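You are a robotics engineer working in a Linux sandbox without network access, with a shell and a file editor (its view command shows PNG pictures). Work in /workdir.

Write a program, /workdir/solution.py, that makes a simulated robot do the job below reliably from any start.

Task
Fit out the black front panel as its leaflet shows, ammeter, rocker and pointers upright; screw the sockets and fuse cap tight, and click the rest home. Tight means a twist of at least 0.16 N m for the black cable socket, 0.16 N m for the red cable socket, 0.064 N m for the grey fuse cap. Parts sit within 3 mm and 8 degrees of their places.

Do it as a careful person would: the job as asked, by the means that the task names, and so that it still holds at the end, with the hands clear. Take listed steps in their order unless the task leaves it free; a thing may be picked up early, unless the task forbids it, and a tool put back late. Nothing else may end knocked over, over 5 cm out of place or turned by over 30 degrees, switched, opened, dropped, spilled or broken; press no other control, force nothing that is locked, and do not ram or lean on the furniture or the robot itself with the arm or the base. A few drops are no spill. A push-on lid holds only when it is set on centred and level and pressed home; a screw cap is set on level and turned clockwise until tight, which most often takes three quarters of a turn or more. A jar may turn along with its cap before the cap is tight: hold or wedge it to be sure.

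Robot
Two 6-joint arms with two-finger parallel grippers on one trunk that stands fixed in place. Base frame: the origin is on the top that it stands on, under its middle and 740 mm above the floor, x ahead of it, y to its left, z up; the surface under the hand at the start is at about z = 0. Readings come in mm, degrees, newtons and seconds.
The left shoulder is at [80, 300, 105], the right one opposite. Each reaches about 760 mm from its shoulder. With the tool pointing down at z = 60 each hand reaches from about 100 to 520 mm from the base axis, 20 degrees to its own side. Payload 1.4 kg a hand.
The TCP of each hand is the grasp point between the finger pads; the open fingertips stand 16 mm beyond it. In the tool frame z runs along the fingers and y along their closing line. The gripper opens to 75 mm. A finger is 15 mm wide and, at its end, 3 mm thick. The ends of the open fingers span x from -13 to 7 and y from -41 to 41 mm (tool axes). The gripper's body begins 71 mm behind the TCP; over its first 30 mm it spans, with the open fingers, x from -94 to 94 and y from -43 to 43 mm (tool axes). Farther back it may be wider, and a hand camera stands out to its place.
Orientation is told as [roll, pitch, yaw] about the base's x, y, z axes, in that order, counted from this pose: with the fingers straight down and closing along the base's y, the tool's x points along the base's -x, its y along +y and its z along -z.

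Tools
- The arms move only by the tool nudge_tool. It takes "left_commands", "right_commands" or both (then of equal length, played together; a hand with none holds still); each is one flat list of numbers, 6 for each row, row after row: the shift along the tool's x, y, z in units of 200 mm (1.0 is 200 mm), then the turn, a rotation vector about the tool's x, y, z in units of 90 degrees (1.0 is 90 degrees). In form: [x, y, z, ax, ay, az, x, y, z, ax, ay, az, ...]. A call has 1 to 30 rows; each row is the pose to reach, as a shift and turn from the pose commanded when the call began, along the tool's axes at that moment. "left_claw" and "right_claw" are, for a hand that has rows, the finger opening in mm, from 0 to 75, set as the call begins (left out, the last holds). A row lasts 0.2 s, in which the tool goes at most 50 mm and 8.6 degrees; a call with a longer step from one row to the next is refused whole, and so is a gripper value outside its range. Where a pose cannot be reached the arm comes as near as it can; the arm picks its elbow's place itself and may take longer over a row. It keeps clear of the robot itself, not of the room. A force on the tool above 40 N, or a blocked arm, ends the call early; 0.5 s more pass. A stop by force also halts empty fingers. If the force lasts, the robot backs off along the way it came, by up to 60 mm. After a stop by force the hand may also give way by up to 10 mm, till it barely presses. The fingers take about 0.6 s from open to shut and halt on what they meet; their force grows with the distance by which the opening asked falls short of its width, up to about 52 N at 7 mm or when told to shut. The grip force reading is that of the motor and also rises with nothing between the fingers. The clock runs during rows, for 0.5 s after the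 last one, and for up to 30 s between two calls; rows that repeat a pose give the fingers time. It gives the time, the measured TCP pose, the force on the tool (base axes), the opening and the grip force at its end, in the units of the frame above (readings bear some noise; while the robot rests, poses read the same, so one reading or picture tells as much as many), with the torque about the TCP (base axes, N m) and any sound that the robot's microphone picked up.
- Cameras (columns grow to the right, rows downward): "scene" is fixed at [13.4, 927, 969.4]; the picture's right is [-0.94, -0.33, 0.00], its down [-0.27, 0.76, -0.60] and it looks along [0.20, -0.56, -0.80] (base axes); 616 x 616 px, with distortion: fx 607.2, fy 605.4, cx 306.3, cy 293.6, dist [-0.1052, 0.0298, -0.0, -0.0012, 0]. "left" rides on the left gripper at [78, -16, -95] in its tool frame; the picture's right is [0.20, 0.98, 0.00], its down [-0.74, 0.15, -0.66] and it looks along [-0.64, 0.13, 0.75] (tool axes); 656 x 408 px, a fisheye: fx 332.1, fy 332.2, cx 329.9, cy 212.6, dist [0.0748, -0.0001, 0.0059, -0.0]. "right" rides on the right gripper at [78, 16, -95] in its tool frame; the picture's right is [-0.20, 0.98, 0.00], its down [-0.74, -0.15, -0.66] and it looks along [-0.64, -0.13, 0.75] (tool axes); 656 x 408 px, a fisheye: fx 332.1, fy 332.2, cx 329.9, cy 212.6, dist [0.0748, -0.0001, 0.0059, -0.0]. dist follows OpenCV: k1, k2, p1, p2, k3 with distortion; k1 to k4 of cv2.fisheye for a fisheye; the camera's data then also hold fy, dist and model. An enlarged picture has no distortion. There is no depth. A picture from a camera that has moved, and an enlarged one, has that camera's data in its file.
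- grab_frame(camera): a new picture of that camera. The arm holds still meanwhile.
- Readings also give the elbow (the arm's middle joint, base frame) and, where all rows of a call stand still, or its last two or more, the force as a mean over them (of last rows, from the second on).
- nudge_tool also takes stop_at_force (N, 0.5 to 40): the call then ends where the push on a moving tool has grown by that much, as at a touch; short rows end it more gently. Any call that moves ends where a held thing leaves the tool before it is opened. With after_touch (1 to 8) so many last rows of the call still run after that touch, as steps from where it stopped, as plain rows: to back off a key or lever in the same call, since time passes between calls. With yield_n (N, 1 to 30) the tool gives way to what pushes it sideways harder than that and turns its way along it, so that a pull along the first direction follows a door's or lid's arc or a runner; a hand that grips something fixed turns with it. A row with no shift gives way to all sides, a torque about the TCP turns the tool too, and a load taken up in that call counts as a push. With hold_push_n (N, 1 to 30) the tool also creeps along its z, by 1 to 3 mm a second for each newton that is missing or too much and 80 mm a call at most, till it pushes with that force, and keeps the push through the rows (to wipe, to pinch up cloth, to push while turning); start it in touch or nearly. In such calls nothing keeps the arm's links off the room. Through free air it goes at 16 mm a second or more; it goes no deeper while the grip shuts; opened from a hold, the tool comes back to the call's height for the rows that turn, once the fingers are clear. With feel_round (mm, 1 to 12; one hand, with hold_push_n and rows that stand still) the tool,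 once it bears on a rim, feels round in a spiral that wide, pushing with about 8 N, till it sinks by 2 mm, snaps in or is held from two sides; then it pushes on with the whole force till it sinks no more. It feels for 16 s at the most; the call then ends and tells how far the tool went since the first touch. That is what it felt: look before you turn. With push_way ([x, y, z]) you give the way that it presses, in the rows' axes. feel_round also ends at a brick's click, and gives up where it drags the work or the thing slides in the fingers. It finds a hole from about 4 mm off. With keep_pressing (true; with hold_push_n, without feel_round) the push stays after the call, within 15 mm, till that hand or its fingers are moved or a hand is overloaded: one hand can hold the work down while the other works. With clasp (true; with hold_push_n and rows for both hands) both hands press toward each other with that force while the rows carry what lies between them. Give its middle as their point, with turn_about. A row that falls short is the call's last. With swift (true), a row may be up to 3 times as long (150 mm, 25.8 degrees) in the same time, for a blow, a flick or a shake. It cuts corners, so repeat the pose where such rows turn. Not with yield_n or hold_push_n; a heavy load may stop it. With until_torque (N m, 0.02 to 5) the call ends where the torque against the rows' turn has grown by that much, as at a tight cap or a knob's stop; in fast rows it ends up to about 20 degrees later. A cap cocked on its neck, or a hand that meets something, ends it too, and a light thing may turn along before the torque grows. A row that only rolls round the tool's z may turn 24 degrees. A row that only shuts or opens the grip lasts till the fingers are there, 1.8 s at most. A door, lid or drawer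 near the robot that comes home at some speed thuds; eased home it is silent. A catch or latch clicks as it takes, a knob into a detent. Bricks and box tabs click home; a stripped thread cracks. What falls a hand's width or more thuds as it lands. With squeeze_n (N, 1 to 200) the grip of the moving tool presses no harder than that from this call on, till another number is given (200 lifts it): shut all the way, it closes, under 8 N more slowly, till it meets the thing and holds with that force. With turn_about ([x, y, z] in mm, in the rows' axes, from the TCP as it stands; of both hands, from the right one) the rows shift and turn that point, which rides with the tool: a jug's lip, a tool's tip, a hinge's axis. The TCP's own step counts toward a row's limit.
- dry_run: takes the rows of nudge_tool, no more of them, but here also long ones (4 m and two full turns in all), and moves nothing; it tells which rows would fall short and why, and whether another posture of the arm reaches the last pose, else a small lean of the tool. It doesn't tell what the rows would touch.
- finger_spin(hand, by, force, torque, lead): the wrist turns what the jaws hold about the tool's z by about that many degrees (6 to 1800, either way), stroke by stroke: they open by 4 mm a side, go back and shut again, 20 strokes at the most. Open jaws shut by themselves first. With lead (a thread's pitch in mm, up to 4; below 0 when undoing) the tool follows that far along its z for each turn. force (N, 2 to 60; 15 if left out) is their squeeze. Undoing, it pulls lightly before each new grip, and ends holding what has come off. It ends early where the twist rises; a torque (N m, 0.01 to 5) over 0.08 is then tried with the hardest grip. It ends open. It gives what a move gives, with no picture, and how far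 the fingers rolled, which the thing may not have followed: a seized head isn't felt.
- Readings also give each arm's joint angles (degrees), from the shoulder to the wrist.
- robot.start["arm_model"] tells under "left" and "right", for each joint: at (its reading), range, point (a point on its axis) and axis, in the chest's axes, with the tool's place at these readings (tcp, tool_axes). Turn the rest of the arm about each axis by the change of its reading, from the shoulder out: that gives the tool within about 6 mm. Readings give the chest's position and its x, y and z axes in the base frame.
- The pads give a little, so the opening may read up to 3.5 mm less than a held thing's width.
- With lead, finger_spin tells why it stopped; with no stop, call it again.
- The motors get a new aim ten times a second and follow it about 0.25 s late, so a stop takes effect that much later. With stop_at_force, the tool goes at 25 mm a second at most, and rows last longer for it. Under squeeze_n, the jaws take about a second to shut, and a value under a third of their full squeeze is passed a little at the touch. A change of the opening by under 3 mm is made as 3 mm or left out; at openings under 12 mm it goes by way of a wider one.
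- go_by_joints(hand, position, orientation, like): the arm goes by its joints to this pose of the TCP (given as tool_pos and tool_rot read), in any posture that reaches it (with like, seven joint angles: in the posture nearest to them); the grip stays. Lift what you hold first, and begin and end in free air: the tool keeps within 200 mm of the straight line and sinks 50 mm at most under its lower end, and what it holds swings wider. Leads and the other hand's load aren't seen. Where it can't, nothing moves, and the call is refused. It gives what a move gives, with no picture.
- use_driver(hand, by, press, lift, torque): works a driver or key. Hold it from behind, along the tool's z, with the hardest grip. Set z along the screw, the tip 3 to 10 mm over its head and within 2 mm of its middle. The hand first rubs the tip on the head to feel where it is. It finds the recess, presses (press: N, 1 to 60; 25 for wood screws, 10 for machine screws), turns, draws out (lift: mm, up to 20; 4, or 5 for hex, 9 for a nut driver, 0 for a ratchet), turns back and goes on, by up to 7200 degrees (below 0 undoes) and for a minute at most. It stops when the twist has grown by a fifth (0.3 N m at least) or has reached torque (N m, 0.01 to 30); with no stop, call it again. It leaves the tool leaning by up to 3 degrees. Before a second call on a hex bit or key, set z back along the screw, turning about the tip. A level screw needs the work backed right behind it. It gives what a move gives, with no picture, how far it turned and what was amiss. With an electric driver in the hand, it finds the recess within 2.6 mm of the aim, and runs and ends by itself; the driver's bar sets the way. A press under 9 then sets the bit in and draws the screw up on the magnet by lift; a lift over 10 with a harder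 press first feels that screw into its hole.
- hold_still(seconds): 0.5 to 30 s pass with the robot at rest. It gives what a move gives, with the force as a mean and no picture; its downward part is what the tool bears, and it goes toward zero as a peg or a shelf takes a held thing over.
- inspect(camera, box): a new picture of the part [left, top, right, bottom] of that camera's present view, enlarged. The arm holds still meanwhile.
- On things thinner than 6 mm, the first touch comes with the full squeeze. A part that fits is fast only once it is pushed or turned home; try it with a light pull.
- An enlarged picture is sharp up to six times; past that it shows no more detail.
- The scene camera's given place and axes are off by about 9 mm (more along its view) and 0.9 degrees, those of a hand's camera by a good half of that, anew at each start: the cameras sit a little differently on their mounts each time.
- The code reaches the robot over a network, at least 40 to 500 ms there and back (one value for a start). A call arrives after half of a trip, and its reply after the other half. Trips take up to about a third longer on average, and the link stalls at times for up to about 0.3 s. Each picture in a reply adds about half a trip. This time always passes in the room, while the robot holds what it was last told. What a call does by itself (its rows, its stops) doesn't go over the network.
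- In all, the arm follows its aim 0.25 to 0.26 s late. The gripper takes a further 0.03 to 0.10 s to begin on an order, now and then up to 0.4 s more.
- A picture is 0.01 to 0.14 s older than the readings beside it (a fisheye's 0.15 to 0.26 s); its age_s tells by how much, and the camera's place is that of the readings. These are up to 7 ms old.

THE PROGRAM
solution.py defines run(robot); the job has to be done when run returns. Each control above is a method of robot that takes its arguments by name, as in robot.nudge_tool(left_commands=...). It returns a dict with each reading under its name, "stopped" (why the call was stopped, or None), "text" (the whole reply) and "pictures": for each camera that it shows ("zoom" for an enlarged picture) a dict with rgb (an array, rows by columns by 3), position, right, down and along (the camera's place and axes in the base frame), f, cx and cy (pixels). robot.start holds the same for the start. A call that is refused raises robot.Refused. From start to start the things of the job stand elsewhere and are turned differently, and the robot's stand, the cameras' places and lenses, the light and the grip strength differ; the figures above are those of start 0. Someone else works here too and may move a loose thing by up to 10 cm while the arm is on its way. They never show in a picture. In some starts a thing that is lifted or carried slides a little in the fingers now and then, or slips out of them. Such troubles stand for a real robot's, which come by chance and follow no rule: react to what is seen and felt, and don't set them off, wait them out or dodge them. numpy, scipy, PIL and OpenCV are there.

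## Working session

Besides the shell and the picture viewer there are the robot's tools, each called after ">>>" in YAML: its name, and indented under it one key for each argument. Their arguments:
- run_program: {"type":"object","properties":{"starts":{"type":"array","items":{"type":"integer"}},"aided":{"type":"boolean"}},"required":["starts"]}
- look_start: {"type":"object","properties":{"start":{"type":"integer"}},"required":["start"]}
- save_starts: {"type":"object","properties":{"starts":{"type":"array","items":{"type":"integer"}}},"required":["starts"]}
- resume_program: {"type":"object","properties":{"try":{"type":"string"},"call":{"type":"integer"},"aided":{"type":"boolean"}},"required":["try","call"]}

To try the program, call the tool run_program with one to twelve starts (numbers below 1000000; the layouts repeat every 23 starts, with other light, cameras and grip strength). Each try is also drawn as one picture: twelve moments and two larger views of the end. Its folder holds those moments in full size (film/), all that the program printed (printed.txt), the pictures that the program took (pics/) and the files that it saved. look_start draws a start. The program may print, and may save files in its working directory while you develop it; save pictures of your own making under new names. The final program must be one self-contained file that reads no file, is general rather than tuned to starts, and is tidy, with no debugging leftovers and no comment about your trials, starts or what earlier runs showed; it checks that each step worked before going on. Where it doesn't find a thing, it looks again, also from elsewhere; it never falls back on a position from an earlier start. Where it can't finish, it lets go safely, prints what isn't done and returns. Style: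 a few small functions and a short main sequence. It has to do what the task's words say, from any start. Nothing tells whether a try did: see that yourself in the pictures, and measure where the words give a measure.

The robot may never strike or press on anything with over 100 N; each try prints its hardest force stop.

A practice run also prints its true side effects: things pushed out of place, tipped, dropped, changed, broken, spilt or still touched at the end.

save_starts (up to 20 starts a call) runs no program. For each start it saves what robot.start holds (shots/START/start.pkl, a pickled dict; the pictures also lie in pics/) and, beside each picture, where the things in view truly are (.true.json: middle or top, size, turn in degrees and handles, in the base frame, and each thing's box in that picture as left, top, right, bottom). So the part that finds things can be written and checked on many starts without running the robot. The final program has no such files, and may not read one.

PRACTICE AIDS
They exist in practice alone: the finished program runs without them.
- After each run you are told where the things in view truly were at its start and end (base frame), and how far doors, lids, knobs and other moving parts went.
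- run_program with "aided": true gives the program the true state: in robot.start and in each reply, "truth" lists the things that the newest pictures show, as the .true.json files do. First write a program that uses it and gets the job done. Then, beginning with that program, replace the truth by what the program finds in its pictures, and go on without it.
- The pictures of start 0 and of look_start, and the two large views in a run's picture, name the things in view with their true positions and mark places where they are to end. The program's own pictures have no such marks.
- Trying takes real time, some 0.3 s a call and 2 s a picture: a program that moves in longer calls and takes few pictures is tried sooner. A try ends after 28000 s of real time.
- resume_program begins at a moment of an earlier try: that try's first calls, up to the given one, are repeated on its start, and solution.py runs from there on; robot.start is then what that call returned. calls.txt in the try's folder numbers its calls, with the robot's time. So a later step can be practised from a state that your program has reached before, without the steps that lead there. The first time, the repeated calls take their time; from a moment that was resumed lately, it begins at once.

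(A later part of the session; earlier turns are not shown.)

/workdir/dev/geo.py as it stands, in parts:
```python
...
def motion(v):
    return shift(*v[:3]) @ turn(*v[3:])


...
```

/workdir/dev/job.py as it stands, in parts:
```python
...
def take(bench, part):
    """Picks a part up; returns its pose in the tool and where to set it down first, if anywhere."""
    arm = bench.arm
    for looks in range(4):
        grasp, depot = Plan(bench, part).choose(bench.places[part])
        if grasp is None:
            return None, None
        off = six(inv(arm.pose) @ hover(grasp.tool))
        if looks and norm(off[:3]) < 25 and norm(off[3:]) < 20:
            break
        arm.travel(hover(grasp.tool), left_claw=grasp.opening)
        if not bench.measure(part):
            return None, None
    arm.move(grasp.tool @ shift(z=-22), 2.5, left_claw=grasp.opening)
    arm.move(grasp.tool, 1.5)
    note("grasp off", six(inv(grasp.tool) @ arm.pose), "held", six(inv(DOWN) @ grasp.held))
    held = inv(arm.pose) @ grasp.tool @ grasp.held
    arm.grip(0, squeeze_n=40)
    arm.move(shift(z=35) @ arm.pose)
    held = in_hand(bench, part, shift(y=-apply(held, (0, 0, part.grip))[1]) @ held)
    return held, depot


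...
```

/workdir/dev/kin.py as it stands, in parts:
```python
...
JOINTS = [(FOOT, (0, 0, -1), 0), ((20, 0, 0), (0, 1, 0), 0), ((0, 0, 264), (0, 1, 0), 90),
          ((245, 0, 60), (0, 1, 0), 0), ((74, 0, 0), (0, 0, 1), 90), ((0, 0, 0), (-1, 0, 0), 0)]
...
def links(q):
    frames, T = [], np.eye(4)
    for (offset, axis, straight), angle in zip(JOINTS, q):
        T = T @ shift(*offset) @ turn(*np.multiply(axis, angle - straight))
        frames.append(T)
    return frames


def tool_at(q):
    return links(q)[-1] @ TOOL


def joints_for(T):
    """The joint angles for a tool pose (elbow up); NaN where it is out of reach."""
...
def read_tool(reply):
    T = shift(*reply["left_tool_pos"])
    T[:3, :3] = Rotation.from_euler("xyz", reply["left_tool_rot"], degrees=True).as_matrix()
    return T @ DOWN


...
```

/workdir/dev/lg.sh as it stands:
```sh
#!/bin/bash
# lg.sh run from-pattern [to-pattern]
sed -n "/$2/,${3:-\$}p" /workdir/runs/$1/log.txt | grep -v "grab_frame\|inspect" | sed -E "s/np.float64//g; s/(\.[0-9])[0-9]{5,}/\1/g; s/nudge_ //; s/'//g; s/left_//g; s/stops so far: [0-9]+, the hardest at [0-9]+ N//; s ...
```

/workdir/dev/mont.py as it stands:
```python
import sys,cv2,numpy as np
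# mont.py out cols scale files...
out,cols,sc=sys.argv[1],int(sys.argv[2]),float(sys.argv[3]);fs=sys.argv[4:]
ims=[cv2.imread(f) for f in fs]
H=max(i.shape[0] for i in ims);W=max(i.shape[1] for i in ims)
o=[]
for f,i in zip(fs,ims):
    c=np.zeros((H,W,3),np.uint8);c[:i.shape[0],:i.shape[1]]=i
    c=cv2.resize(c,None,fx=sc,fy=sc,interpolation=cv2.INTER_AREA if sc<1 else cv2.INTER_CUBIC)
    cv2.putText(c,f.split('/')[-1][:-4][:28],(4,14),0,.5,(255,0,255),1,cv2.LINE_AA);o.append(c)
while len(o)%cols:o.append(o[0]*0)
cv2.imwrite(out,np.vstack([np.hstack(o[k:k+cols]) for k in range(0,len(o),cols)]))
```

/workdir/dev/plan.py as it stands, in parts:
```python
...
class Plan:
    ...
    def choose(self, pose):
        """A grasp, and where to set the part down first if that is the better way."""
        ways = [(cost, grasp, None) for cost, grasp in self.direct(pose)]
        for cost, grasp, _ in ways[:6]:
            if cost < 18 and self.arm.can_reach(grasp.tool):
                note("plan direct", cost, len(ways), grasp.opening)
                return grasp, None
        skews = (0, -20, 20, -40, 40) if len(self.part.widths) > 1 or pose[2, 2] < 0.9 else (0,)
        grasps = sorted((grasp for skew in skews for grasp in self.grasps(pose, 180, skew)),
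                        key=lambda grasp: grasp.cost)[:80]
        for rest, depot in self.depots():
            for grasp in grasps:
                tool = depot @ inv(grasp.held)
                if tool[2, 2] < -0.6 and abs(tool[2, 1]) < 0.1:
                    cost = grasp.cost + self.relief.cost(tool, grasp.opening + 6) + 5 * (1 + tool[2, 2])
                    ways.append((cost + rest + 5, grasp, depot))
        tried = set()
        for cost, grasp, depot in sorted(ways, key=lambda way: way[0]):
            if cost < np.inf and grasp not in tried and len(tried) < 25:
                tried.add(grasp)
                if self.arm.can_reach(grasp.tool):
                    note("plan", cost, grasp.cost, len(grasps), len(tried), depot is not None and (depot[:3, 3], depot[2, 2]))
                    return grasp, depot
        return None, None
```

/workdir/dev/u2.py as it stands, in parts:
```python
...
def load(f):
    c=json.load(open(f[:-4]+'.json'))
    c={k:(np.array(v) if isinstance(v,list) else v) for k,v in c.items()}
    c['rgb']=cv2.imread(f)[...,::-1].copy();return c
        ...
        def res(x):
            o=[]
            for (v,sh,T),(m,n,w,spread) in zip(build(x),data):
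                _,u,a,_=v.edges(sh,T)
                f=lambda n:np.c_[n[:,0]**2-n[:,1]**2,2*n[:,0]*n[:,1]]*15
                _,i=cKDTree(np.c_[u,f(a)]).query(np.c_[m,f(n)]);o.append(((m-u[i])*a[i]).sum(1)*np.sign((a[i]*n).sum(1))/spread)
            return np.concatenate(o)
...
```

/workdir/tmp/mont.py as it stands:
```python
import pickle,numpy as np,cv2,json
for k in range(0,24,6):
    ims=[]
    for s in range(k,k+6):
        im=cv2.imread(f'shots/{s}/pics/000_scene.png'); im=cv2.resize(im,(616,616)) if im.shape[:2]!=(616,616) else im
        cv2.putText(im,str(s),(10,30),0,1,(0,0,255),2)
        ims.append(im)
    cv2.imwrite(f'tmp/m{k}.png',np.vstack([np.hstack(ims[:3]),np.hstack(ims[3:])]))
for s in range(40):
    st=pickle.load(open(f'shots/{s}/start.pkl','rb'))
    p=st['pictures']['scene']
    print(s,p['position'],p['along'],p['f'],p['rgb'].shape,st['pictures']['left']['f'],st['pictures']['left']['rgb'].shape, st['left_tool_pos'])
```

```bash
cd /workdir; cat > dev/ls.sh <<'EOF'
#!/bin/bash
# condensed log: run from [to]
W=600 /workdir/dev/lg.sh "$@" | python3 -c "
import sys,re
n='';out=[]
for l in sys.stdin:
    l=l.strip()
    if l.startswith('#'):
        n=l.split()[0];m=re.search(r' w [\d.]+ [\d.]+ (.+)',l)
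        if m: out.append(n+'!'+re.sub(r'; the commanded pose is now the measured one|\(left hand\)|stopped in ','',m.group(1))[:${X:-110}])
        elif 'dry_run' in l and 'every row' not in l: out.append('dry!')
        continue
    if l.startswith(('guess','plan direct','local','above','dipped','dragged','righted','grasp off')) and not ${A:-0}: continue
    l=re.sub(r'(\d\.\d)\d(?=[ \]])',r'\1',l) if '[' in l and not l.startswith(('measure','in hand','seen','at')) else l
    if l.startswith('measure'): l=re.sub(r'[()\[\]]','',l.split('[',1)[1])[:${M:-32}]
    if l.startswith('at '): l=re.sub(r'(\d+)\.\d+(?=[ \]].*low)',r'\1',l).replace('tilt','t').replace('yaw','y')
    if l.startswith('====='): out.append('\n'+n+' '+l)
    else: out.append(l.replace('[ ','[').replace(' ]',']'))
print(' | '.join(out))"
EOF
chmod +x dev/ls.sh; dev/ls.sh 019_start6 "= ammeter"
```

```text
 ===== ammeter | ammeter 0.47 fuse cap 0.11 yello | at [395 591 18] low 1.04 t 1.0 y 33.29 0.64 | ammeter 0.52 fuse 0.11 fuse cap  | at [396 588 19] low 1.67 t 1.0 y 33.19 0.73 | in hand [0.1 4.23 -0.23 6.05 0.28 -0.29] 0.49 | in hand [0. 0.01 -0.02 0.04 -0.01 0.04] 0.49 | sunk 45 [2.6 4.0 0.9 2.4 -1.9 -0.0] | in hand [-0.03 0.15 0.08 0.17 0.07 -0.03] 0.48 | sunk 45 [-0.2 0.5 -18.1 0.6 -0.4 0.3] | seen [-0.58 1.23 2.67 -0.17 0.25 1.09] 0.67 | touch [0.2 0.0 -1.7 0.4 -0.3 -0.0] | #71!heard: snap / row 13 : the force on the tool changed by as much as was asked; the commanded pose now lies on t | pressed [2.2 0.5 -0.7 4.5 -2.4 -0.2] | seen [-0.67 0.33 1.24 0.36 0.49 0.68] 0.66 | 
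#72 ===== rocker | rocker 0.35 fuse cap 0.17 fuse 0 | at [450 139 11] low 0.32 t 0.12 y 9.06 0.32 | plan 35.5 4.3 38 1 (array([136.8 485.3 9.4]) (0.1)) | rocker 0.33 fuse cap 0.15 black  | at [449 138 12] low 0.2 t 0.15 y 7.35 0.42 | plan 35.0 3.9 61 1 (array([136.8 485.3 9.4]) (0.1)) | in hand [0.4 -0.1 -0.11 2.26 -0.16 -0.58] 0.63 | down off [0.0 1.7 0.4 -0.1 0.0 -0.0] | rocker 0.47 fuse cap 0.17 fuse 0 | at [123 489 11] low -0.46 t 0.16 y -105.57 0.35 | plan 19.2 5.3 80 1 (array([146.5 566.3  0.]) (1.0)) | rocker 0.49 fuse cap 0.15 fuse 0 | at [121 488 11] low -0.25 t 0.13 y -106.27 0.48 | plan 19.4 5.5 80 1 (array([146.5 566.3  0.]) (1.0)) | in hand [0.08 1.33 -0.96 0.5 0.88 1.82] 0.6 | down off [2.9 -3.0 2.3 -0.8 -0.7 0.0] | rocker 0.51 red knob 0.26 fuse c | at [148 570 16] low 0.29 t 1.0 y -79.73 0.57 | rocker 0.54 red knob 0.3 fuse ca | at [149 569 16] low 0.22 t 1.0 y -79.59 0.55 | in hand [-0.54 1.16 0.05 -0.05 0.3 0.4] 0.45 | in hand [0.15 0.15 -0.36 1.41 -0.24 -0.19] 0.44 | sunk 45 [1.6 1.1 -3.7 0.5 -2.6 0.5] | in hand [0.25 0.06 -0.09 0.01 -0.45 -0.31] 0.46 | sunk 45 [2.4 1.0 -4.0 0.5 -2.4 0.0] | seen [0.44 -0.12 1.38 0.02 1.1 0.04] 0.08 | touch [-0.2 0.3 -12.2 0.0 -1.3 0.1] | #149!/ row 8 : the force on the tool passed its limit at 42 N (the readings are from after the stop) | pressed [0.6 -0.4 -14.1 0.1 -3.7 0.0] | seen [-0.24 1.77 0.78 0.18 0.4 1.75] 0.17 | 
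#151 ===== green lens | green lens 0.46 fuse 0.19 fuse c | at [158 206 7] low -0.38 t -0.08 y -103.42 0.38 | green lens 0.51 fuse 0.3 fuse ca | at [155 208 7] low -0.37 t -0.09 y -105.74 0.3 | in hand [1.67 0.46 0.49 0.35 -3.88 0.23] 0.43 | in hand [0.42 -0.07 0.11 -0.28 -0.85 0.03] 0.46 | sunk 240 [6.2 -2.9 1.2 -1.1 -2.5 -0.] | in hand [0.47 0.13 0.14 0.06 -0.07 0.18] 0.46 | sunk 240 [5.0 -4.5 1.2 -2.0 -2.9 -0.4] | in hand [0.23 0.13 0.18 0.2 0.35 -0.09] 0.41 | sunk 210 [5.2 0.8 -8.4 -0.6 -1.5 0.3] | seen [0.32 -0.01 1.13 0.17 -0.82 -0.24] 0.26 | touch [-1.0 -0.7 -1.4 0.6 -0.4 0.0] | #204!heard: snap / / row 12 : the force on the tool changed by as much as was asked; the commanded pose now lies on | pressed [0.9 0.4 -0.6 4.6 -2.3 -0.2] | seen [0.95 -0.24 1.68 0.49 -0.72 0.04] 0.32 | 
#205 ===== yellow lens | yellow lens 0.39 fuse cap 0.26 f | at [316 120 7] low -0.99 t -0.09 y 172.89 0.58 | plan 23.2 5.7 55 1 (array([136.0 485.5 9.4]) (-0.0)) | yellow lens 0.46 fuse cap 0.21 f | at [317 123 6] low -1.08 t -0.08 y 172.7 0.58 | plan 23.2 5.7 52 1 (array([136.0 485.5 9.4]) (-0.0)) | in hand [0.27 0.73 -0.19 -0.28 0.43 0.] 0.62 | down off [1.9 -0.0 0.5 -0.0 0.1 0.3] | yellow lens 0.37 fuse 0.13 fuse  | at [123 487 7] low -0.65 t -0.1 y -22.07 0.39 | yellow lens 0.39 fuse 0.22 fuse  | at [121 485 7] low -0.86 t -0.08 y -20.59 0.61 | in hand [0.77 0.19 -0.08 -0.42 -2.23 0.22] 0.68 | in hand [0.4 0.05 -0.01 -0.69 -0.11 0.11] 0.73 | sunk 210 [5.1 -0.3 -0.6 -1.2 -2.1 0.4] | in hand [-1.43 0.03 0.18 0.57 4.52 0.27] 0.63 | sunk 210 [10.2 -3.6 2.5 -2.3 -3.5 1.5] | in hand [-0.56 1.14 0.01 0.5 3.27 0.02] 0.29 | sunk 210 [7.1 0.1 -0.5 -1.2 -2.9 1.1] | in hand [-0.8 -0.05 0.29 -0.6 3.33 0.01] 0.29 | seen [0.26 -0.22 0.13 1. -0.4 0.09] 0.18 | touch [0.5 0.5 3.4 0.0 -0.1 0.0] | #274!/ row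 11 : the force on the tool changed by as much as was asked; the commanded pose now lies on the rows line | pressed [4.3 3.4 3.6 -0.4 -3.7 -0.0] | seen [-0.19 0.76 -3.14 -1.1 1.35 -0.08] 0.21 | 
#275 ===== black socket | black socket 0.55 red socket 0.2 | at [255 551 16] low -0.54 t 1.0 y 2.93 0.36 | black socket 0.5 red socket 0.19 | at [253 550 16] low -0.28 t 1.0 y 2.45 0.4 | in hand [0.12 -0.93 -0.34 -0.4 -0.83 -0.1] 0.37 | in hand [-0.56 0.33 -0.33 0.59 1.11 0.09] 0.46 | sunk 240 [-1.5 0.1 -13.6 -0.8 0.4 -0.0] | #297!/ fingers rolled: 47.0 / strokes: 3 | spun [14.8 7.3 -1.5 1.1 -4.2 -30.6] | #298!/ fingers rolled: 35.0 / strokes: 3 | spun [6.4 8.9 -1.7 1.0 -3.2 -32.0] | #299!/ fingers rolled: 3.0 / strokes: 3 | spun [-4.6 6.5 -0.8 -1.3 -2.7 -33.7] | seen [-1.04 1.69 3.34 1.14 0.49 -0.74] 0.38 | 
#300 ===== red socket | red socket 0.44 red knob 0.13 fu | at [283 194 16] low -0.26 t 1.0 y 2.48 0.36 | red socket 0.38 red knob 0.11 fu | at [282 193 16] low -0.25 t 1.0 y 1.35 0.38 | red socket 0.42 red knob 0.1 fus | at [282 197 16] low -0.36 t 1.0 y 4.56 0.4 | red socket 0.36 red knob 0.11 fu | at [282 193 16] low -0.12 t 1.0 y 2.09 0.42 | in hand [0.74 -1.03 0.12 0.75 -0.83 -0.3] 0.42 | in hand [-0.23 -0.21 0.64 -1.93 0.43 0.15] 0.47 | sunk 210 [0.2 -1.5 -14.1 -0.9 0.9 0.0] | #326!/ fingers rolled: 389.0 / strokes: 5 | spun [-10.5 1.9 -3.3 -4.4 2.7 -173.6] | #327!/ fingers rolled: 26.0 / strokes: 2 | spun [15.5 1.4 -3.0 2.9 1.3 -171.1] | #328!/ fingers rolled: 3.0 / strokes: 3 | spun [-3.0 2.2 -1.5 -0.1 1.5 -126.0] | seen [-0.22 1.67 -0.53 -0.13 1.04 -1.45] 0.38 | 
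#329 ===== fuse | fuse 0.41 fuse cap 0.06 | at [410 188 19] low 0.28 t 1.0 y 0.82 0.57 | fuse 0.46 fuse cap 0.07 red knob | at [410 207 18] low -0.04 t 1.0 y -0.01 0.2 | fuse 0.33 fuse cap 0.2 | at [410 186 19] low -0.02 t 1.0 y 0.02 0.46 | fuse 0.46 fuse cap 0.07 red knob | at [410 206 19] low 0.01 t 1.0 y 2.14 0.19 | fuse 0.34 fuse cap 0.12 | at [411 187 19] low 0.28 t 1.0 y -0.31 0.57 | fuse 0.46 fuse cap 0.08 red knob | at [410 206 18] low -0.09 t 1.0 y 0.86 0.19 | fuse 0.34 fuse cap 0.14 | at [410 187 19] low 0.28 t 1.0 y -0.58 0.59 | fuse 0.44 fuse cap 0.07 red knob | at [410 206 18] low -0.08 t 1.0 y 0.61 0.2 | fuse 0.36 fuse cap 0.16 | at [410 187 19] low 0.3 t 1.0 y -0.3 0.6 | fuse 0.46 fuse cap 0.07 red knob | at [410 206 18] low -0.13 t 1.0 y 1.06 0.18 | fuse 0.34 fuse cap 0.11 | at [410 187 19] low 0.3 t 1.0 y -0.63 0.57 | fuse 0.43 fuse cap 0.07 red knob | at [410 206 19] low 0.01 t 1.0 y 1.39 0.17 | 
#386 ===== fuse cap | fuse cap 0.44 fuse 0.11 red knob | at [377 667 10] low 0.03 t 1.0 y -2.02 0.41 | fuse cap 0.48 fuse 0.09 red knob | at [375 665 9] low -0.36 t 1.0 y 3.72 0.41 | in hand [1.21 -0.95 -0.09 -1.42 -2.68 0.18] 0.37 | in hand [-0.33 -0. -0.9 1. 2.65 0.02] 0.3 | sunk 150 [-0.6 -0.4 -2.7 0.6 0.9 -0.3] | in hand [-0.6 -0.09 -0.49 -1.05 -0.57 -0.05] 0.4 | sunk 150 [1.9 -0.6 -5.6 0.4 0.3 -0.0] | #416!/ fingers rolled: 77.0 / strokes: 3 | spun [-3.2 5.2 -1.5 -1.8 3.0 -89.3] | #417!/ fingers rolled: 0.0 / strokes: 0 / stopped: the jaws are shut and hold nothing | spun [-3.0 5.7 -1.5 -1.8 3.0 -89.4] | seen [-0.97 0.6 -2.56 0.66 0.22 -0.] 0.22 | 
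#418 ===== red knob | red knob 0.55 fuse 0.09 | at [424 673 10] low 0.57 t 1.0 y 8.63 0.36 | red knob 0.56 fuse 0.1 | at [424 672. 10] low -0.34 t 1.0 y -1.28 0.35 | red knob 0.57 fuse 0.09 | at [425 673 11] low 1.21 t 1.0 y 9.89 0.36 | red knob 0.55 fuse 0.12 | at [423 668 10] low -0.45 t 1.0 y 5.12 0.36 | red knob 0.6 fuse 0.08 | at [426 671 11] low 1.32 t 1.0 y 9.86 0.31 | in hand [1.16 0.4 1.6 0.14 -1.79 0.05] 0.38 | in hand [0.68 0.43 -0.08 -0.2 -0.6 0.22] 0.38 | sunk 30 [-0.2 0.6 -9.7 0.4 -0.1 0.4] | seen [-0.6 0.24 3.78 2.15 -1.55 0.75] 0.36 | touch [0.4 -0.2 -1.0 0.0 0.1 0.] | #454!heard: snap / / row 11 : the force on the tool changed by as much as was asked; the commanded pose now lies on | pressed [2.4 -1.5 -0.2 0.1 -4.2 0.1] | seen [-1.17 1.11 3.95 2.04 -1.2 -0.12] 0.32 | 
#456 ===== blue knob | blue knob 0.64 fuse 0.09 | at [157 369 10] low 0.15 t 1.0 y -74.17 0.48 | dry! | dry! | dry! | dry! | dry! | dry! | dry! | dry! | dry! | dry! | dry! | dry! | dry! | plan 7.26 5.72 80 8 False | blue knob 0.61 fuse 0.09 | at [157 369 10] low 0.32 t 1.0 y -77.06 0.54 | in hand [-0.44 0.12 0.7 -0.61 0.72 0.05] 0.44 | in hand [-0.63 -0.27 0.43 1.11 -1.35 0.11] 0.49 | sunk 30 [-0.4 0.7 -9.3 0.5 -0.3 0.3] | seen [-0.69 0.27 3.89 0.22 -0.3 0.02] 0.49 | touch [0.0 -0.1 -1.1 -0.1 -0.6 -0.0] | #498!heard: snap / / row 9 : the force on the tool changed by as much as was asked; the commanded pose now lies on  | pressed [1.3 -0.6 -0.4 -0. -3.4 0.] | seen [-0.82 0.98 2. 0.34 -0.41 0.25] 0.5
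```

```bash
cd /workdir; M=16 X=60 dev/ls.sh 019_start5 "= ammeter" | sed -E 's/\| at \[[^|]*//g; s/(dry! \| )+/dry! /g'; echo; M=16 X=70 dev/ls.sh 019_start15 "= ammeter" | sed -E 's/\| at \[[^|]*//g; s/(dry! \| )+/dry! /g'
```

```text
 ===== ammeter | ammeter 0.58 fus | ammeter 0.61 fus | in hand [0.74 0.07 2.38 0.07 -0.85 0.19] 0.64 | in hand [-0.08 -0.03 0.16 -0.05 -0.08 -0.01] 0.67 | sunk 45 [0.0 1.1 -19.2 1.1 -0.6 0.2] | seen [-0.06 0.35 2.17 0.04 -0.12 0.57] 0.66 | touch [-0.5 0.4 -2.0 -0.0 -0.5 -0.0] | #58!heard: snap / row 12 : the force on the tool changed by as m | pressed [2.4 -0.7 -1.8 -0.1 -4.3 0.1] | seen [0.07 1.81 1.51 -0.09 -0.16 0.61] 0.67 | 
#59 ===== rocker | rocker 0.5 fuse  | plan 35.4 4.2 55 1 (array([162.0 569.5 9.4]) (0.1)) | rocker 0.6 fuse  | plan 37.0 5.2 47 1 (array([146.2 118.8 9.4]) (0.1)) | rocker 0.42 fuse | plan 34.9 3.8 55 1 (array([162.0 569.5 9.4]) (0.1)) | rocker 0.52 fuse | plan 37.0 5.2 48 1 (array([146.2 118.8 9.4]) (0.1)) | rocker 0.42 fuse | in hand [0.02 0.94 2.54 -3.9 1.24 1.18] 0.58 | down off [-0.4 -0.4 0.5 -0.1 -0.1 0.1] | rocker 0.53 fuse | plan 19.8 5.5 80 1 (array([146.5 566.3  0.]) (0.9)) | rocker 0.51 fuse | plan 19.7 5.4 80 1 (array([146.5 566.3  0.]) (0.9)) | in hand [-0.19 1.18 0.78 1.32 0.18 -1.11] 0.65 | down off [-2.9 -3.0 1.0 -0.7 0.4 -0.2] | rocker 0.54 red  | rocker 0.57 red  | in hand [-0.14 0.74 0.41 -0.75 -0.24 0.91] 0.53 | in hand [0.13 -0.15 -0.05 -0.7 -0.31 0.54] 0.55 | sunk 315 [0.4 2.0 -19.5 -0.1 -0.5 0.1] | seen [-0.11 1.23 -0.66 -0.58 -0.3 -0.87] 0.46 | touch [-0.7 -0.4 -2.5 0.0 -0.4 0.2] | #134!heard: snap / row 10 : the force on the tool changed by as m | pressed [5.1 -0.1 -2.1 -0.0 -2.7 0.3] | seen [0.48 1.12 0.98 -0.2 -0.43 0.46] 0.52 | 
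#135 ===== green lens |  | fuse 0.28 green  | green lens 0.3 f | green lens 0.31  | green lens 0.3 f | green lens 0.31  | 
#162 ===== yellow lens | yellow lens 0.49 | plan 22.4 4.9 54 1 (array([161.1 569.4  9.4]) (-0.0)) | yellow lens 0.45 | plan 22.8 5.3 54 1 (array([161.1 569.4  9.4]) (-0.0)) | in hand [0.51 -0.43 -1.11 0.17 0.74 -0.01] 0.47 | down off [0.7 0.1 -0.0 -0.0 -0.0 0.1] | yellow lens 0.39 | yellow lens 0.42 | in hand [1.61 -0.17 0.24 -1.56 -3.14 0.04] 0.76 | in hand [0.42 0.02 -0.03 -0.29 0.03 0.08] 0.83 | sunk 180 [7.4 -0.3 -1.3 -0.0 -2.5 0.7] | in hand [-0.58 0.16 -0.63 0.35 0.09 0.04] 0.63 | sunk 180 [10.3 -2.5 -2.0 -0.7 -2.5 0.7] | in hand [1.03 0.41 0.89 0.22 -1.16 -0.03] 0.41 | sunk 180 [11.0 -2.8 -3.3 -1.3 -2.7 1.0] | in hand [-0.36 0.66 1.54 1.75 2.56 -0.] 0.3 | seen [0.39 0.04 -0.02 -0.88 -0.6 0.13] 0.17 | touch [-0.5 0.3 2.8 -0.1 -0.0 -0.1] | #232!row 11 : the force on the tool changed by as much as was ask | pressed [4.5 -0.6 1.7 -0.0 -3.5 -0.1] | seen [-0.02 0.35 -2.4 0.73 -0.75 -0.14] 0.17 | 
#233 ===== black socket | black socket 0.5 | black socket 0.5 | black socket 0.5 | black socket 0.5 | black socket 0.5 | in hand [-0.14 0.97 0.27 -0.97 -3.28 -0.06] 0.27 | in hand [-2.78 1.44 1.4 2.69 4.72 0.15] 0.47 | sunk 180 [-2.6 -0.1 -13.4 -0.3 1.4 -0.2] | #267!fingers rolled: 116.0 / strokes: 4 | spun [0.9 1.7 -3.3 1.0 -0.3 -58.3] | #268!fingers rolled: 37.0 / strokes: 3 | spun [6.6 -1.6 -2.4 1.0 -1.5 -58.9] | #269!fingers rolled: 43.0 / strokes: 2 | spun [1.4 -2.0 -2.8 1.3 -0.8 -61.0] | seen [0.27 1. 1.61 0.41 -0.54 -0.65] 0.44 | 
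#270 ===== red socket | red socket 0.42  | red socket 0.42  | in hand [1.61 0.36 -0.18 0.02 0.32 -0.11] 0.44 | in hand [0.45 -0.05 0.03 -0.04 -1.29 -0.11] 0.54 | sunk 270 [0.7 0.0 -12.8 -0.7 0.2 0.1] | #293!fingers rolled: 193.0 / strokes: 5 | spun [-8.1 1.5 -1.8 4.8 2.1 145.5] | #294!fingers rolled: 94.0 / strokes: 3 | spun [-3.0 0.5 -1.9 5.5 2.1 165.7] | #295!fingers rolled: 76.0 / strokes: 4 | spun [1.1 4.8 -2.8 -6.4 0.5 -170.8] | seen [-1.13 -0.1 1.25 -0.27 0.54 -0.67] 0.4 | 
#296 ===== fuse | fuse 0.36 fuse c | fuse 0.39 fuse c | in hand [0.09 0.24 0.49 0.2 -0.34 -0.04] 0.65 | in hand [-0.79 -1.14 0.42 -1.13 0.77 -0.02] 0.68 | sunk 30 [0.4 -0.7 -24.3 0.1 -0.6 -0.1] | seen [0.86 0.9 -0.42 2.09 -0.14 -0.04] 0.27 | touch [-0.3 -0.5 -5.6 0.1 -0.2 0.1] | #326!row 8 : the force on the tool changed by as much as was aske | pressed [2.7 0.2 -6.5 -0.3 -2.6 0.3] | seen [1.06 1.02 0.29 1.89 -0.84 -0.05] 0.26 | 
#327 ===== fuse cap | fuse cap 0.42 | fuse cap 0.56 | in hand [-1.21 0.03 0.44 -0.07 0.1 -0.02] 0.58 | in hand [0.37 0.03 0.38 0.18 -0.31 0.08] 0.44 | sunk 270 [-1.6 0.7 -5.0 0.6 0.3 -0.6] | #348!fingers rolled: 192.0 / strokes: 4 | spun [-2.8 -3.4 -1.2 -1.3 1.4 154.5] | #349!fingers rolled: 23.0 / strokes: 2 | spun [-4.5 -3.9 -6.0 -1.1 1.1 154.4] | #350!fingers rolled: 39.0 / strokes: 2 | spun [-2.1 -2.8 -9.6 -1.8 0.3 162.3] | seen [0.01 -0.35 4.06 0.57 -0.27 0.04] 0.45 | 
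#351 ===== red knob | red knob 0.52 | red knob 0.47 | in hand [0.22 0.29 1.69 1.07 -1.64 -0.09] 0.35 | in hand [-0.18 -0.23 0.38 0.15 0.3 0.05] 0.4 | sunk 30 [0.7 -0.2 -9.8 0.1 -0.3 -0.3] | seen [0.62 -0.79 2.75 1.15 -1.26 -1.08] 0.37 | touch [-0.7 0.3 -1.2 0.0 -0.5 0.2] | #381!heard: snap / row 10 : the force on the tool changed by as m | pressed [2.1 0.8 -1.0 -0.0 -4.0 0.1] | seen [0.14 -0.07 3.66 1.7 -1.57 -1.1] 0.36 | 
#382 ===== blue knob | blue knob 0.63 | blue knob 0.57 | in hand [0.05 -0.31 0.99 -0.19 -0.22 0.2] 0.47 | in hand [0.22 -0.21 0.69 0.25 0.19 0.19] 0.48 | sunk 330 [0.2 0.0 -10.5 0.1 -0.8 -0.0] | seen [-0.01 -0.48 3.05 0.07 0.25 0.07] 0.53 | touch [-0.7 -0.8 -1.0 0.0 -0.2 0.2] | #411!heard: snap / row 10 : the force on the tool changed by as m | pressed [0.9 0.2 -0.6 -0.0 -4.2 0.2] | seen [-0.5 0.21 1.38 0.12 -0.12 0.32] 0.57


 ===== ammeter | ammeter 0.46 yel | ammeter 0.58 fus | in hand [0.5 0.38 1.15 0.09 -0.3 0.08] 0.65 | in hand [-0.01 0.12 0.06 0.07 0.03 0.04] 0.6 | sunk 315 [3.0 -1.5 -0.4 -0.9 -2.4 0.0] | in hand [-0.07 -0.07 0.01 -0.12 0.1 -0.03] 0.6 | sunk 315 [1.9 -1.0 -0.3 -0.4 -2.5 0.1] | in hand [-0.03 -0.13 0.02 -0.21 0.07 -0.04] 0.63 | sunk 315 [2.3 -1.6 -0.2 -0.4 -2.8 -0.2] | in hand [0. -0.11 -0. -0.18 0. -0.02] 0.64 | seen [0.15 2.11 7.47 1.61 -1.03 -0.98] 0.28 | touch [-0.8 0.0 -13.0 0. -2.1 -0.1] | #82!/ row 8 : the force on the tool passed its limit at 41 N (the readings | pressed [3.9 2.7 -14.9 -0.7 -3.4 -0.0] | seen [0.16 1.19 -2.43 -0.81 0.35 0.02] 0.15 | 
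#84 ===== rocker | rocker 0.45 fuse | plan 39.2 8.2 78 1 (array([162.0 569.5 9.4]) (0.1)) | rocker 0.55 fuse | plan 36.0 4.9 80 1 (array([162.0 569.5 9.4]) (0.1)) | in hand [-0.32 0.69 -0.55 0.33 -0.36 -0.59] 0.49 | down off [0.2 0.1 0.1 -0.2 0.1 -0.0] | rocker 0.48 fuse | plan 19.5 5.8 80 1 (array([121.8  490.2 0.]) (1.0)) | rocker 0.33 fuse | plan 19.5 5.9 80 1 (array([121.8  490.2 0.]) (1.0)) | in hand [-0.65 0.92 0.51 -1.89 -0.09 -0.7] 0.74 | down off [0.9 -1.7 0.2 -1.1 0.1 0.2] | rocker 0.52 red  | rocker 0.55 red  | in hand [-0.47 1.01 0.33 0.45 0.01 -0.06] 0.55 | in hand [-0.04 0.25 -0.97 -0.25 -0.02 0.07] 0.54 | sunk 225 [-0.2 -1.5 -3.9 -2. -0.8 0.0] | in hand [0.09 0.07 -0.32 -0.16 -0.16 -0.15] 0.54 | sunk 225 [-1.4 -2.5 -4.3 -2.2 -0.3 0.0] | seen [-0.46 0.1 7.86 3.7 0.72 0.32] 0.2 | touch [-2.9 -3.6 0.4 0.8 -1.3 -0.1] | #162!/ row 8 : the force on the tool changed by as much as was asked; the c | pressed [-4.1 -10.3 12.6 2.2 -3.6 0.1] | seen [-0.05 -0.02 -3.69 -1.17 0.1 -0.58] 0.1 | 
#163 ===== green lens | green lens 0.46  | plan 24.0 4.4 63 1 (array([136.4 493.3 9.4]) (-0.0)) | green lens 0.48  | plan 24.7 5.0 63 1 (array([136.4 493.3 9.4]) (-0.0)) | in hand [0.54 -0.77 -1.04 0.28 0.34 0.03] 0.46 | down off [2.2 0.1 0.2 0.0 0.0 -0.3] | green lens 0.37  | green lens 0.3 f | #192!/ row 2 : the force on the tool passed its limit at 40 N (the readings | in hand [0.53 0.44 -1.19 -0.71 -1.26 0.07] 0.64 | in hand [0.32 0.03 0.03 0.03 -0.49 0.05] 0.64 | sunk 210 [3.9 0.5 -11.4 -0.4 -0.9 0.0] | seen [0.52 0.02 1.47 -0.01 1.29 0.31] 0.37 | touch [-0.4 -0.5 -1.3 0.4 0. 0.0] | #214!heard: snap / / row 11 : the force on the tool changed by as much as w | pressed [1.5 -0.7 -0.5 0.4 -3.7 0.0] | seen [1.18 0.03 -1.26 1.22 1.43 -1.07] 0.4 | 
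#216 ===== yellow lens | yellow lens 0.46 | plan 25.3 5.5 56 1 (array([185.4 637.7 9.4]) (-0.0)) | yellow lens 0.51 | plan 25.3 5.6 55 1 (array([185.4 637.7 9.4]) (-0.0)) | in hand [1.57 0.91 -1.61 0.72 -2.14 0.04] 0.63 | down off [3.2 -0.4 0.1 -0.1 0.2 0.2] | #236!heard: thud thud / | fuse 0.07 fuse c | fuse 0.03 fuse c |  | 
#287 ===== black socket | black socket 0.5 | black socket 0.5 | in hand [0.93 0.52 0.03 0.93 0.29 0.] 0.46 | #298!heard: thud / / row 5 : the held thing left the tool | fuse 0.05 fuse c | black socket 0.5 | black socket 0.6 | black socket 0.6 | black socket 0.5 | 
#322 ===== red socket | red socket 0.44  | plan 12.1 2.9 61 1 (array([121.8  490.2 0.]) (1.0)) | red socket 0.4 b | plan 12.3 3.1 66 1 (array([121.8  490.2 0.]) (1.0)) | #334!/ row 3 : the held thing left the tool | in hand [-0.65 -0.12 -0.02 -0.77 0.24 -0.01] 0.03 | down off [0.2 0.0 -5.5 -0.3 0.0 0.0] | fuse 0.01 fuse c | red socket 0.17  | red socket 0.33  | red socket 0.34  | red socket 0.34  | red socket 0.34  | 
#367 ===== fuse | fuse 0.25 fuse c | fuse 0.21 fuse c | fuse 0.2 fuse ca | fuse 0.25 fuse c | fuse 0.29 yellow | in hand [0.18 -0.08 -0.19 -0.19 0.58 0.] 0.63 | in hand [0.58 0.96 -0.05 1.46 -0.79 -0.] 0.72 | sunk 330 [0.6 0.2 -25.1 -0.0 -0.3 -0.2] | seen [-0.32 0.29 1.39 0.32 -0.04 0.15] 0.25 | touch [1.1 0.3 -5.8 0.3 -0.2 -0.0] | #418!/ row 6 : the force on the tool changed by as much as was asked; the c | pressed [2.9 1.6 -6.2 1.7 -1.2 0.1] | seen [0.13 -0.18 2.48 -0.55 -0.53 -0.07] 0.26 | 
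#419 ===== fuse cap | fuse cap 0.33 bl | fuse cap 0.36 bl | fuse cap 0.29 ye | in hand [1.66 0.07 0.52 0.36 0.16 -0.05] 0.54 | in hand [-0.1 0.08 0.1 0.05 -0.01 -0.14] 0.55 | sunk 30 [-0.9 -0.0 4.7 -1.3 -0.5 0.2] | in hand [-0.01 0.11 0.26 0.13 -0.36 0.] 0.5 | sunk 60 [1.5 -0.6 -5.6 -0.4 -0.2 0.3] | #450!/ fingers rolled: 490.0 / strokes: 6 | spun [-1.7 -2.1 6.8 -0.1 0.4 -127.4] | #451!/ fingers rolled: 35.0 / strokes: 2 / stopped: the twist at the wrist  | spun [0.2 1.0 6.2 0.3 2. 70.4] | seen [0.27 -0.27 3.42 -0.09 -0.5 -0.1] 0.43 | 
#452 ===== red knob | red knob 0.56 bl | red knob 0.56 bl | in hand [0.54 -0.03 1.25 1.1 -0.45 -0.] 0.4 | in hand [-0.75 -0.9 0.93 -3.11 0.99 -0.02] 0.33 | sunk 0 [-0.3 0.1 -10.5 0.3 -0.2 0.2] | seen [-0.25 -0.1 2.66 -2.11 0.41 0.61] 0.33 | touch [1.1 -0.0 -1.2 -0.0 0.0 -0.2] | #482!heard: snap / / row 8 : the force on the tool changed by as much as wa | pressed [2.5 -0.4 -0.4 -0.0 -2.8 -0.1] | seen [0.15 0.93 0.92 0.31 -0.79 0.49] 0.42 | 
#483 ===== blue knob | blue knob 0.58 b | blue knob 0.61 b | in hand [-2.01 -0.97 1.05 -1.91 1.09 0.18] 0.55 | in hand [0.17 0.08 0.73 1.71 -2.11 0.09] 0.51 | sunk 0 [-0.1 0.1 -10.1 -0.0 -0.0 -0.1] | seen [-0.69 -0.04 3.34 0.11 0.1 0.74] 0.58 | touch [0.3 0.2 -1.1 0.0 0.1 0.0] | #515!heard: snap / / row 8 : the force on the tool changed by as much as wa | pressed [2. 0.6 -0.3 0. -2.8 0.] | seen [-0.48 -0.6 1.66 0.05 -0.38 0.23] 0.53
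```

```bash
cd /workdir; grep -h "^.\{8\}#58 " runs/019_start5/log.txt | cut -c9-; W=170 dev/lg.sh 019_start5 "#57 " "/#59 /" | cut -c1-140; W=150 dev/lg.sh 019_start15 "#4[4-9] " "/sunk/"| head -20; W=150 dev/lg.sh 019_start15 "#23[01] " "/#237/"; cat > tmp/i2.py <<'EOF'
exec(open('/workdir/dev/u2.py').read())
def jac(q):
    T=tool_at(q);J=[]
    for F,(_,ax,_) in zip(links(q),JOINTS):
        a=F[:3,:3]@ax;J.append(np.r_[np.cross(a,T[:3,3]-F[:3,3])/1000,a])
    return np.array(J)
D=[];TAU=[]
for s in (5,6,15):
    L=open(f'runs/019_start{s}/log.txt').read().split('\n')
    C={c[0]:c for c in pickle.load(open(f'runs/019_start{s}/calls.pkl','rb'))}
    for i,l in enumerate(L):
        if ' above ' in l[:16]:
            n=int(L[i-1].split('#')[1].split()[0]);cmd=read_tool(C[n][3])
            for m in range(n+1,n+5):
                _,name,k,r=C[m];cmd=cmd@motion(np.array(k['left_commands'][-6:])*(200,200,200,90,90,90))
                q=joints_for(read_tool(r));D.append(joints_for(cmd)-q);TAU.append(jac(q)@np.r_[r['left_ft_force'],r['left_torque']])
D,TAU=np.array(D),np.array(TAU)
for j in range(6):
    a=np.polyfit(np.radians(D[:,j]),TAU[:,j],1);res=TAU[:,j]-np.polyval(a,np.radians(D[:,j]))
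    print(j+1,'kp',-a[0].round(1),'res',res.std().round(3),'D range',D[:,j].min().round(1),D[:,j].max().round(1),'corr',np.corrcoef(D[:,j],TAU[:,j])[0,1].round(2))
EOF
python tmp/i2.py
```

```text
#58 nudge_ 14 {'stop_at_force': 24} t 113.8 [443.7, 390.2, 77.2] F [-2.4, -0.7, 1.4] Tz -0.01 w 0.0 5.3 heard: snap / stopped in row 12 (left hand): the force on the tool changed by as much as was asked; the commanded pose now lies on the row's line, as far along as the tool got
#57 5 t 110.3 [446.1 391.9 79.1] F [2.0 0.6 6.5] Tz 0.0 w 0.0 4.8 
touch [-0.57 0.45 -2.02 -0.07 -0.58 -0.09]
#58 14 {stop_at_force: 24} t 113.8 [443.7 390.2 77.2] F [-2.4 -0.7 1.4] Tz -0.01 w 0.0 5.3 heard: snap / stopped in row 12 (left hand): the 
pressed [ 2.41 -0.77 -1.87 -0.11 -4.36 0.16]
#59 3 t 115.0 [447.4 391.7 102.9] F [-4.3 -1.1 -2.4] Tz 0.01 w 0.0 4.9 
#44 2 t 85.8 [388.7 295.1 95.4] F [1.2 -0.4 -0.9] Tz 0.01 w 51.2 35.6 
#45 2 t 86.8 [388.9 296.1 97.2] F [1.2 -1.3 -0.1] Tz 0.02 w 51.2 35.0 
#46 2 t 87.8 [389.2 296.1 98.9] F [2.1 -1.0 -0.6] Tz 0.03 w 51.2 35.4 
above 315 [ 2.29 -2.43 7.37 -4.9 -5.18 -0.19]
#47 4 t 89.2 [389.8 296.2 92.8] F [0.4 0.0 4.7] Tz -0.03 w 51.2 36.0 
dipped 315 [ 3.03 -2.38 1.24 -4.97 -5.48 -0.07]
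#48 4 t 90.7 [388.7 298.9 92.8] F [2.1 -1.2 5.0] Tz 0.05 w 51.2 35.3 
dragged 315 [ 2.69 -0.81 1.09 -6.19 -6.82 -0.26]
#49 4 t 92.1 [391.0 295.1 91.7] F [-2.0 0.3 3.0] Tz 0.03 w 51.2 35.1 
righted 315 [ 2.42 -0.88 0.6 -1.77 -2.33 0.02]
#50 6 t 93.9 [391.5 293.7 90.6] F [-1.8 -0.8 14.2] Tz -0.04 w 51.2 35.5 
sunk 315 [ 3.07 -1.52 -0.49 -0.91 -2.47 0.06]
in hand [ 1.57 0.91 -1.61 0.72 -2.14 0.04] 0.63
#231 30 t 393.3 [168.7 659.5 141.6] F [-1.2 -4.7 -2.1] Tz -0.04 w 12.5 36.6 
#232 4 t 394.7 [165.8 666.7 45.1] F [0.3 -0.4 0.3] Tz -0.03 w 12.5 36.4 
#233 2 t 395.8 [166.6 664.4 27.2] F [0.0 -2.6 0.4] Tz 0.01 w 12.5 36.3 
#234 3 t 397.0 [167.0 665.0 18.3] F [-0.3 0.8 1.3] Tz 0.0 w 12.5 37.0 
down off [ 3.28 -0.48 0.13 -0.19 0.2 0.2 ]
#235 2 t 398.0 [167.1 664.4 16.6] F [-0.6 -0.7 0.1] Tz -0.02 w 12.5 36.1 
#236 3 {claw: 24.5} t 399.2 [167.2 664.5 16.5] F [-0.2 0.8 0.2] Tz -0.01 w 24.3 0.0 heard: thud thud / 
#237 3 t 400.4 [167.8 664.0 55.7] F [-0.6 -4.4 -1.2] Tz 0.01 w 24.3 0.0 
1 kp 42.8 res 0.263 D range -0.6 1.1 corr -0.62
2 kp 51.8 res 0.735 D range -0.6 3.7 corr -0.66
3 kp 75.4 res 0.616 D range -1.2 2.7 corr -0.85
4 kp 5.2 res 0.452 D range -3.7 2.4 corr -0.22
5 kp 8.6 res 0.139 D range -3.1 2.4 corr -0.67
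6 kp 5.2 res 0.069 D range -1.2 1.1 corr -0.46
```

```bash
cd /workdir; ls runs/019_start6/s*.png | sed 's/.*\///; s/.png//' | tr '\n' ' '; cd runs/019_start6; python ../../dev/mont.py ../../tmp/a.png 5 0.85 $(ls s*rocker.png | sed -n '1p;5p;8p;9p;11p') $(ls s*greenlens.png | sed -n '2p;4p') $(ls s*blacksocket.png | sed -n '2p;4p;5p') $(ls s*_fuse.png | sed -n '1p;2p') $(ls s*fusecap.png | sed -n '2p;4p') $(ls s*redknob.png | sed -n '1p;5p;7p;9p') $(ls s*blueknob.png | sed -n '2p;4p')
```

```text
s033_ammeter s035_ammeter s041_ammeter s043_ammeter s054_ammeter s065_ammeter s073_ammeter s075_rocker s077_rocker s083_rocker s093_rocker s096_rocker s103_rocker s112_rocker s114_rocker s119_rocker s121_rocker s132_rocker s143_rocker s152_rocker s154_greenlens s158_greenlens s166_greenlens s168_greenlens s179_greenlens s188_greenlens s198_greenlens s206_greenlens s208_yellowlens s210_yellowlens s215_yellowlens s224_yellowlens s227_yellowlens s235_yellowlens s237_yellowlens s247_yellowlens s257_yellowlens s266_yellowlens s270_yellowlens s276_yellowlens s278_blacksocket s280_blacksocket s285_blacksocket s288_blacksocket s301_blacksocket s303_redsocket s305_redsocket s308_redsocket s311_redsocket s316_redsocket s318_redsocket s330_redsocket s332_fuse s334_fuse s337_fuse s340_fuse s348_fuse s350_fuse s358_fuse s360_fuse s369_fuse s371_fuse s378_fuse s380_fuse s388_fusecap s390_fusecap s397_fusecap s399_fusecap s409_fusecap s419_fusecap s421_redknob s423_redknob s425_redknob s427_redknob s429_redknob s436_redknob s438_redknob s450_redknob s457_redknob s459_blueknob s475_blueknob s481_blueknob s483_blueknob s494_blueknob s500_blueknob 
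```

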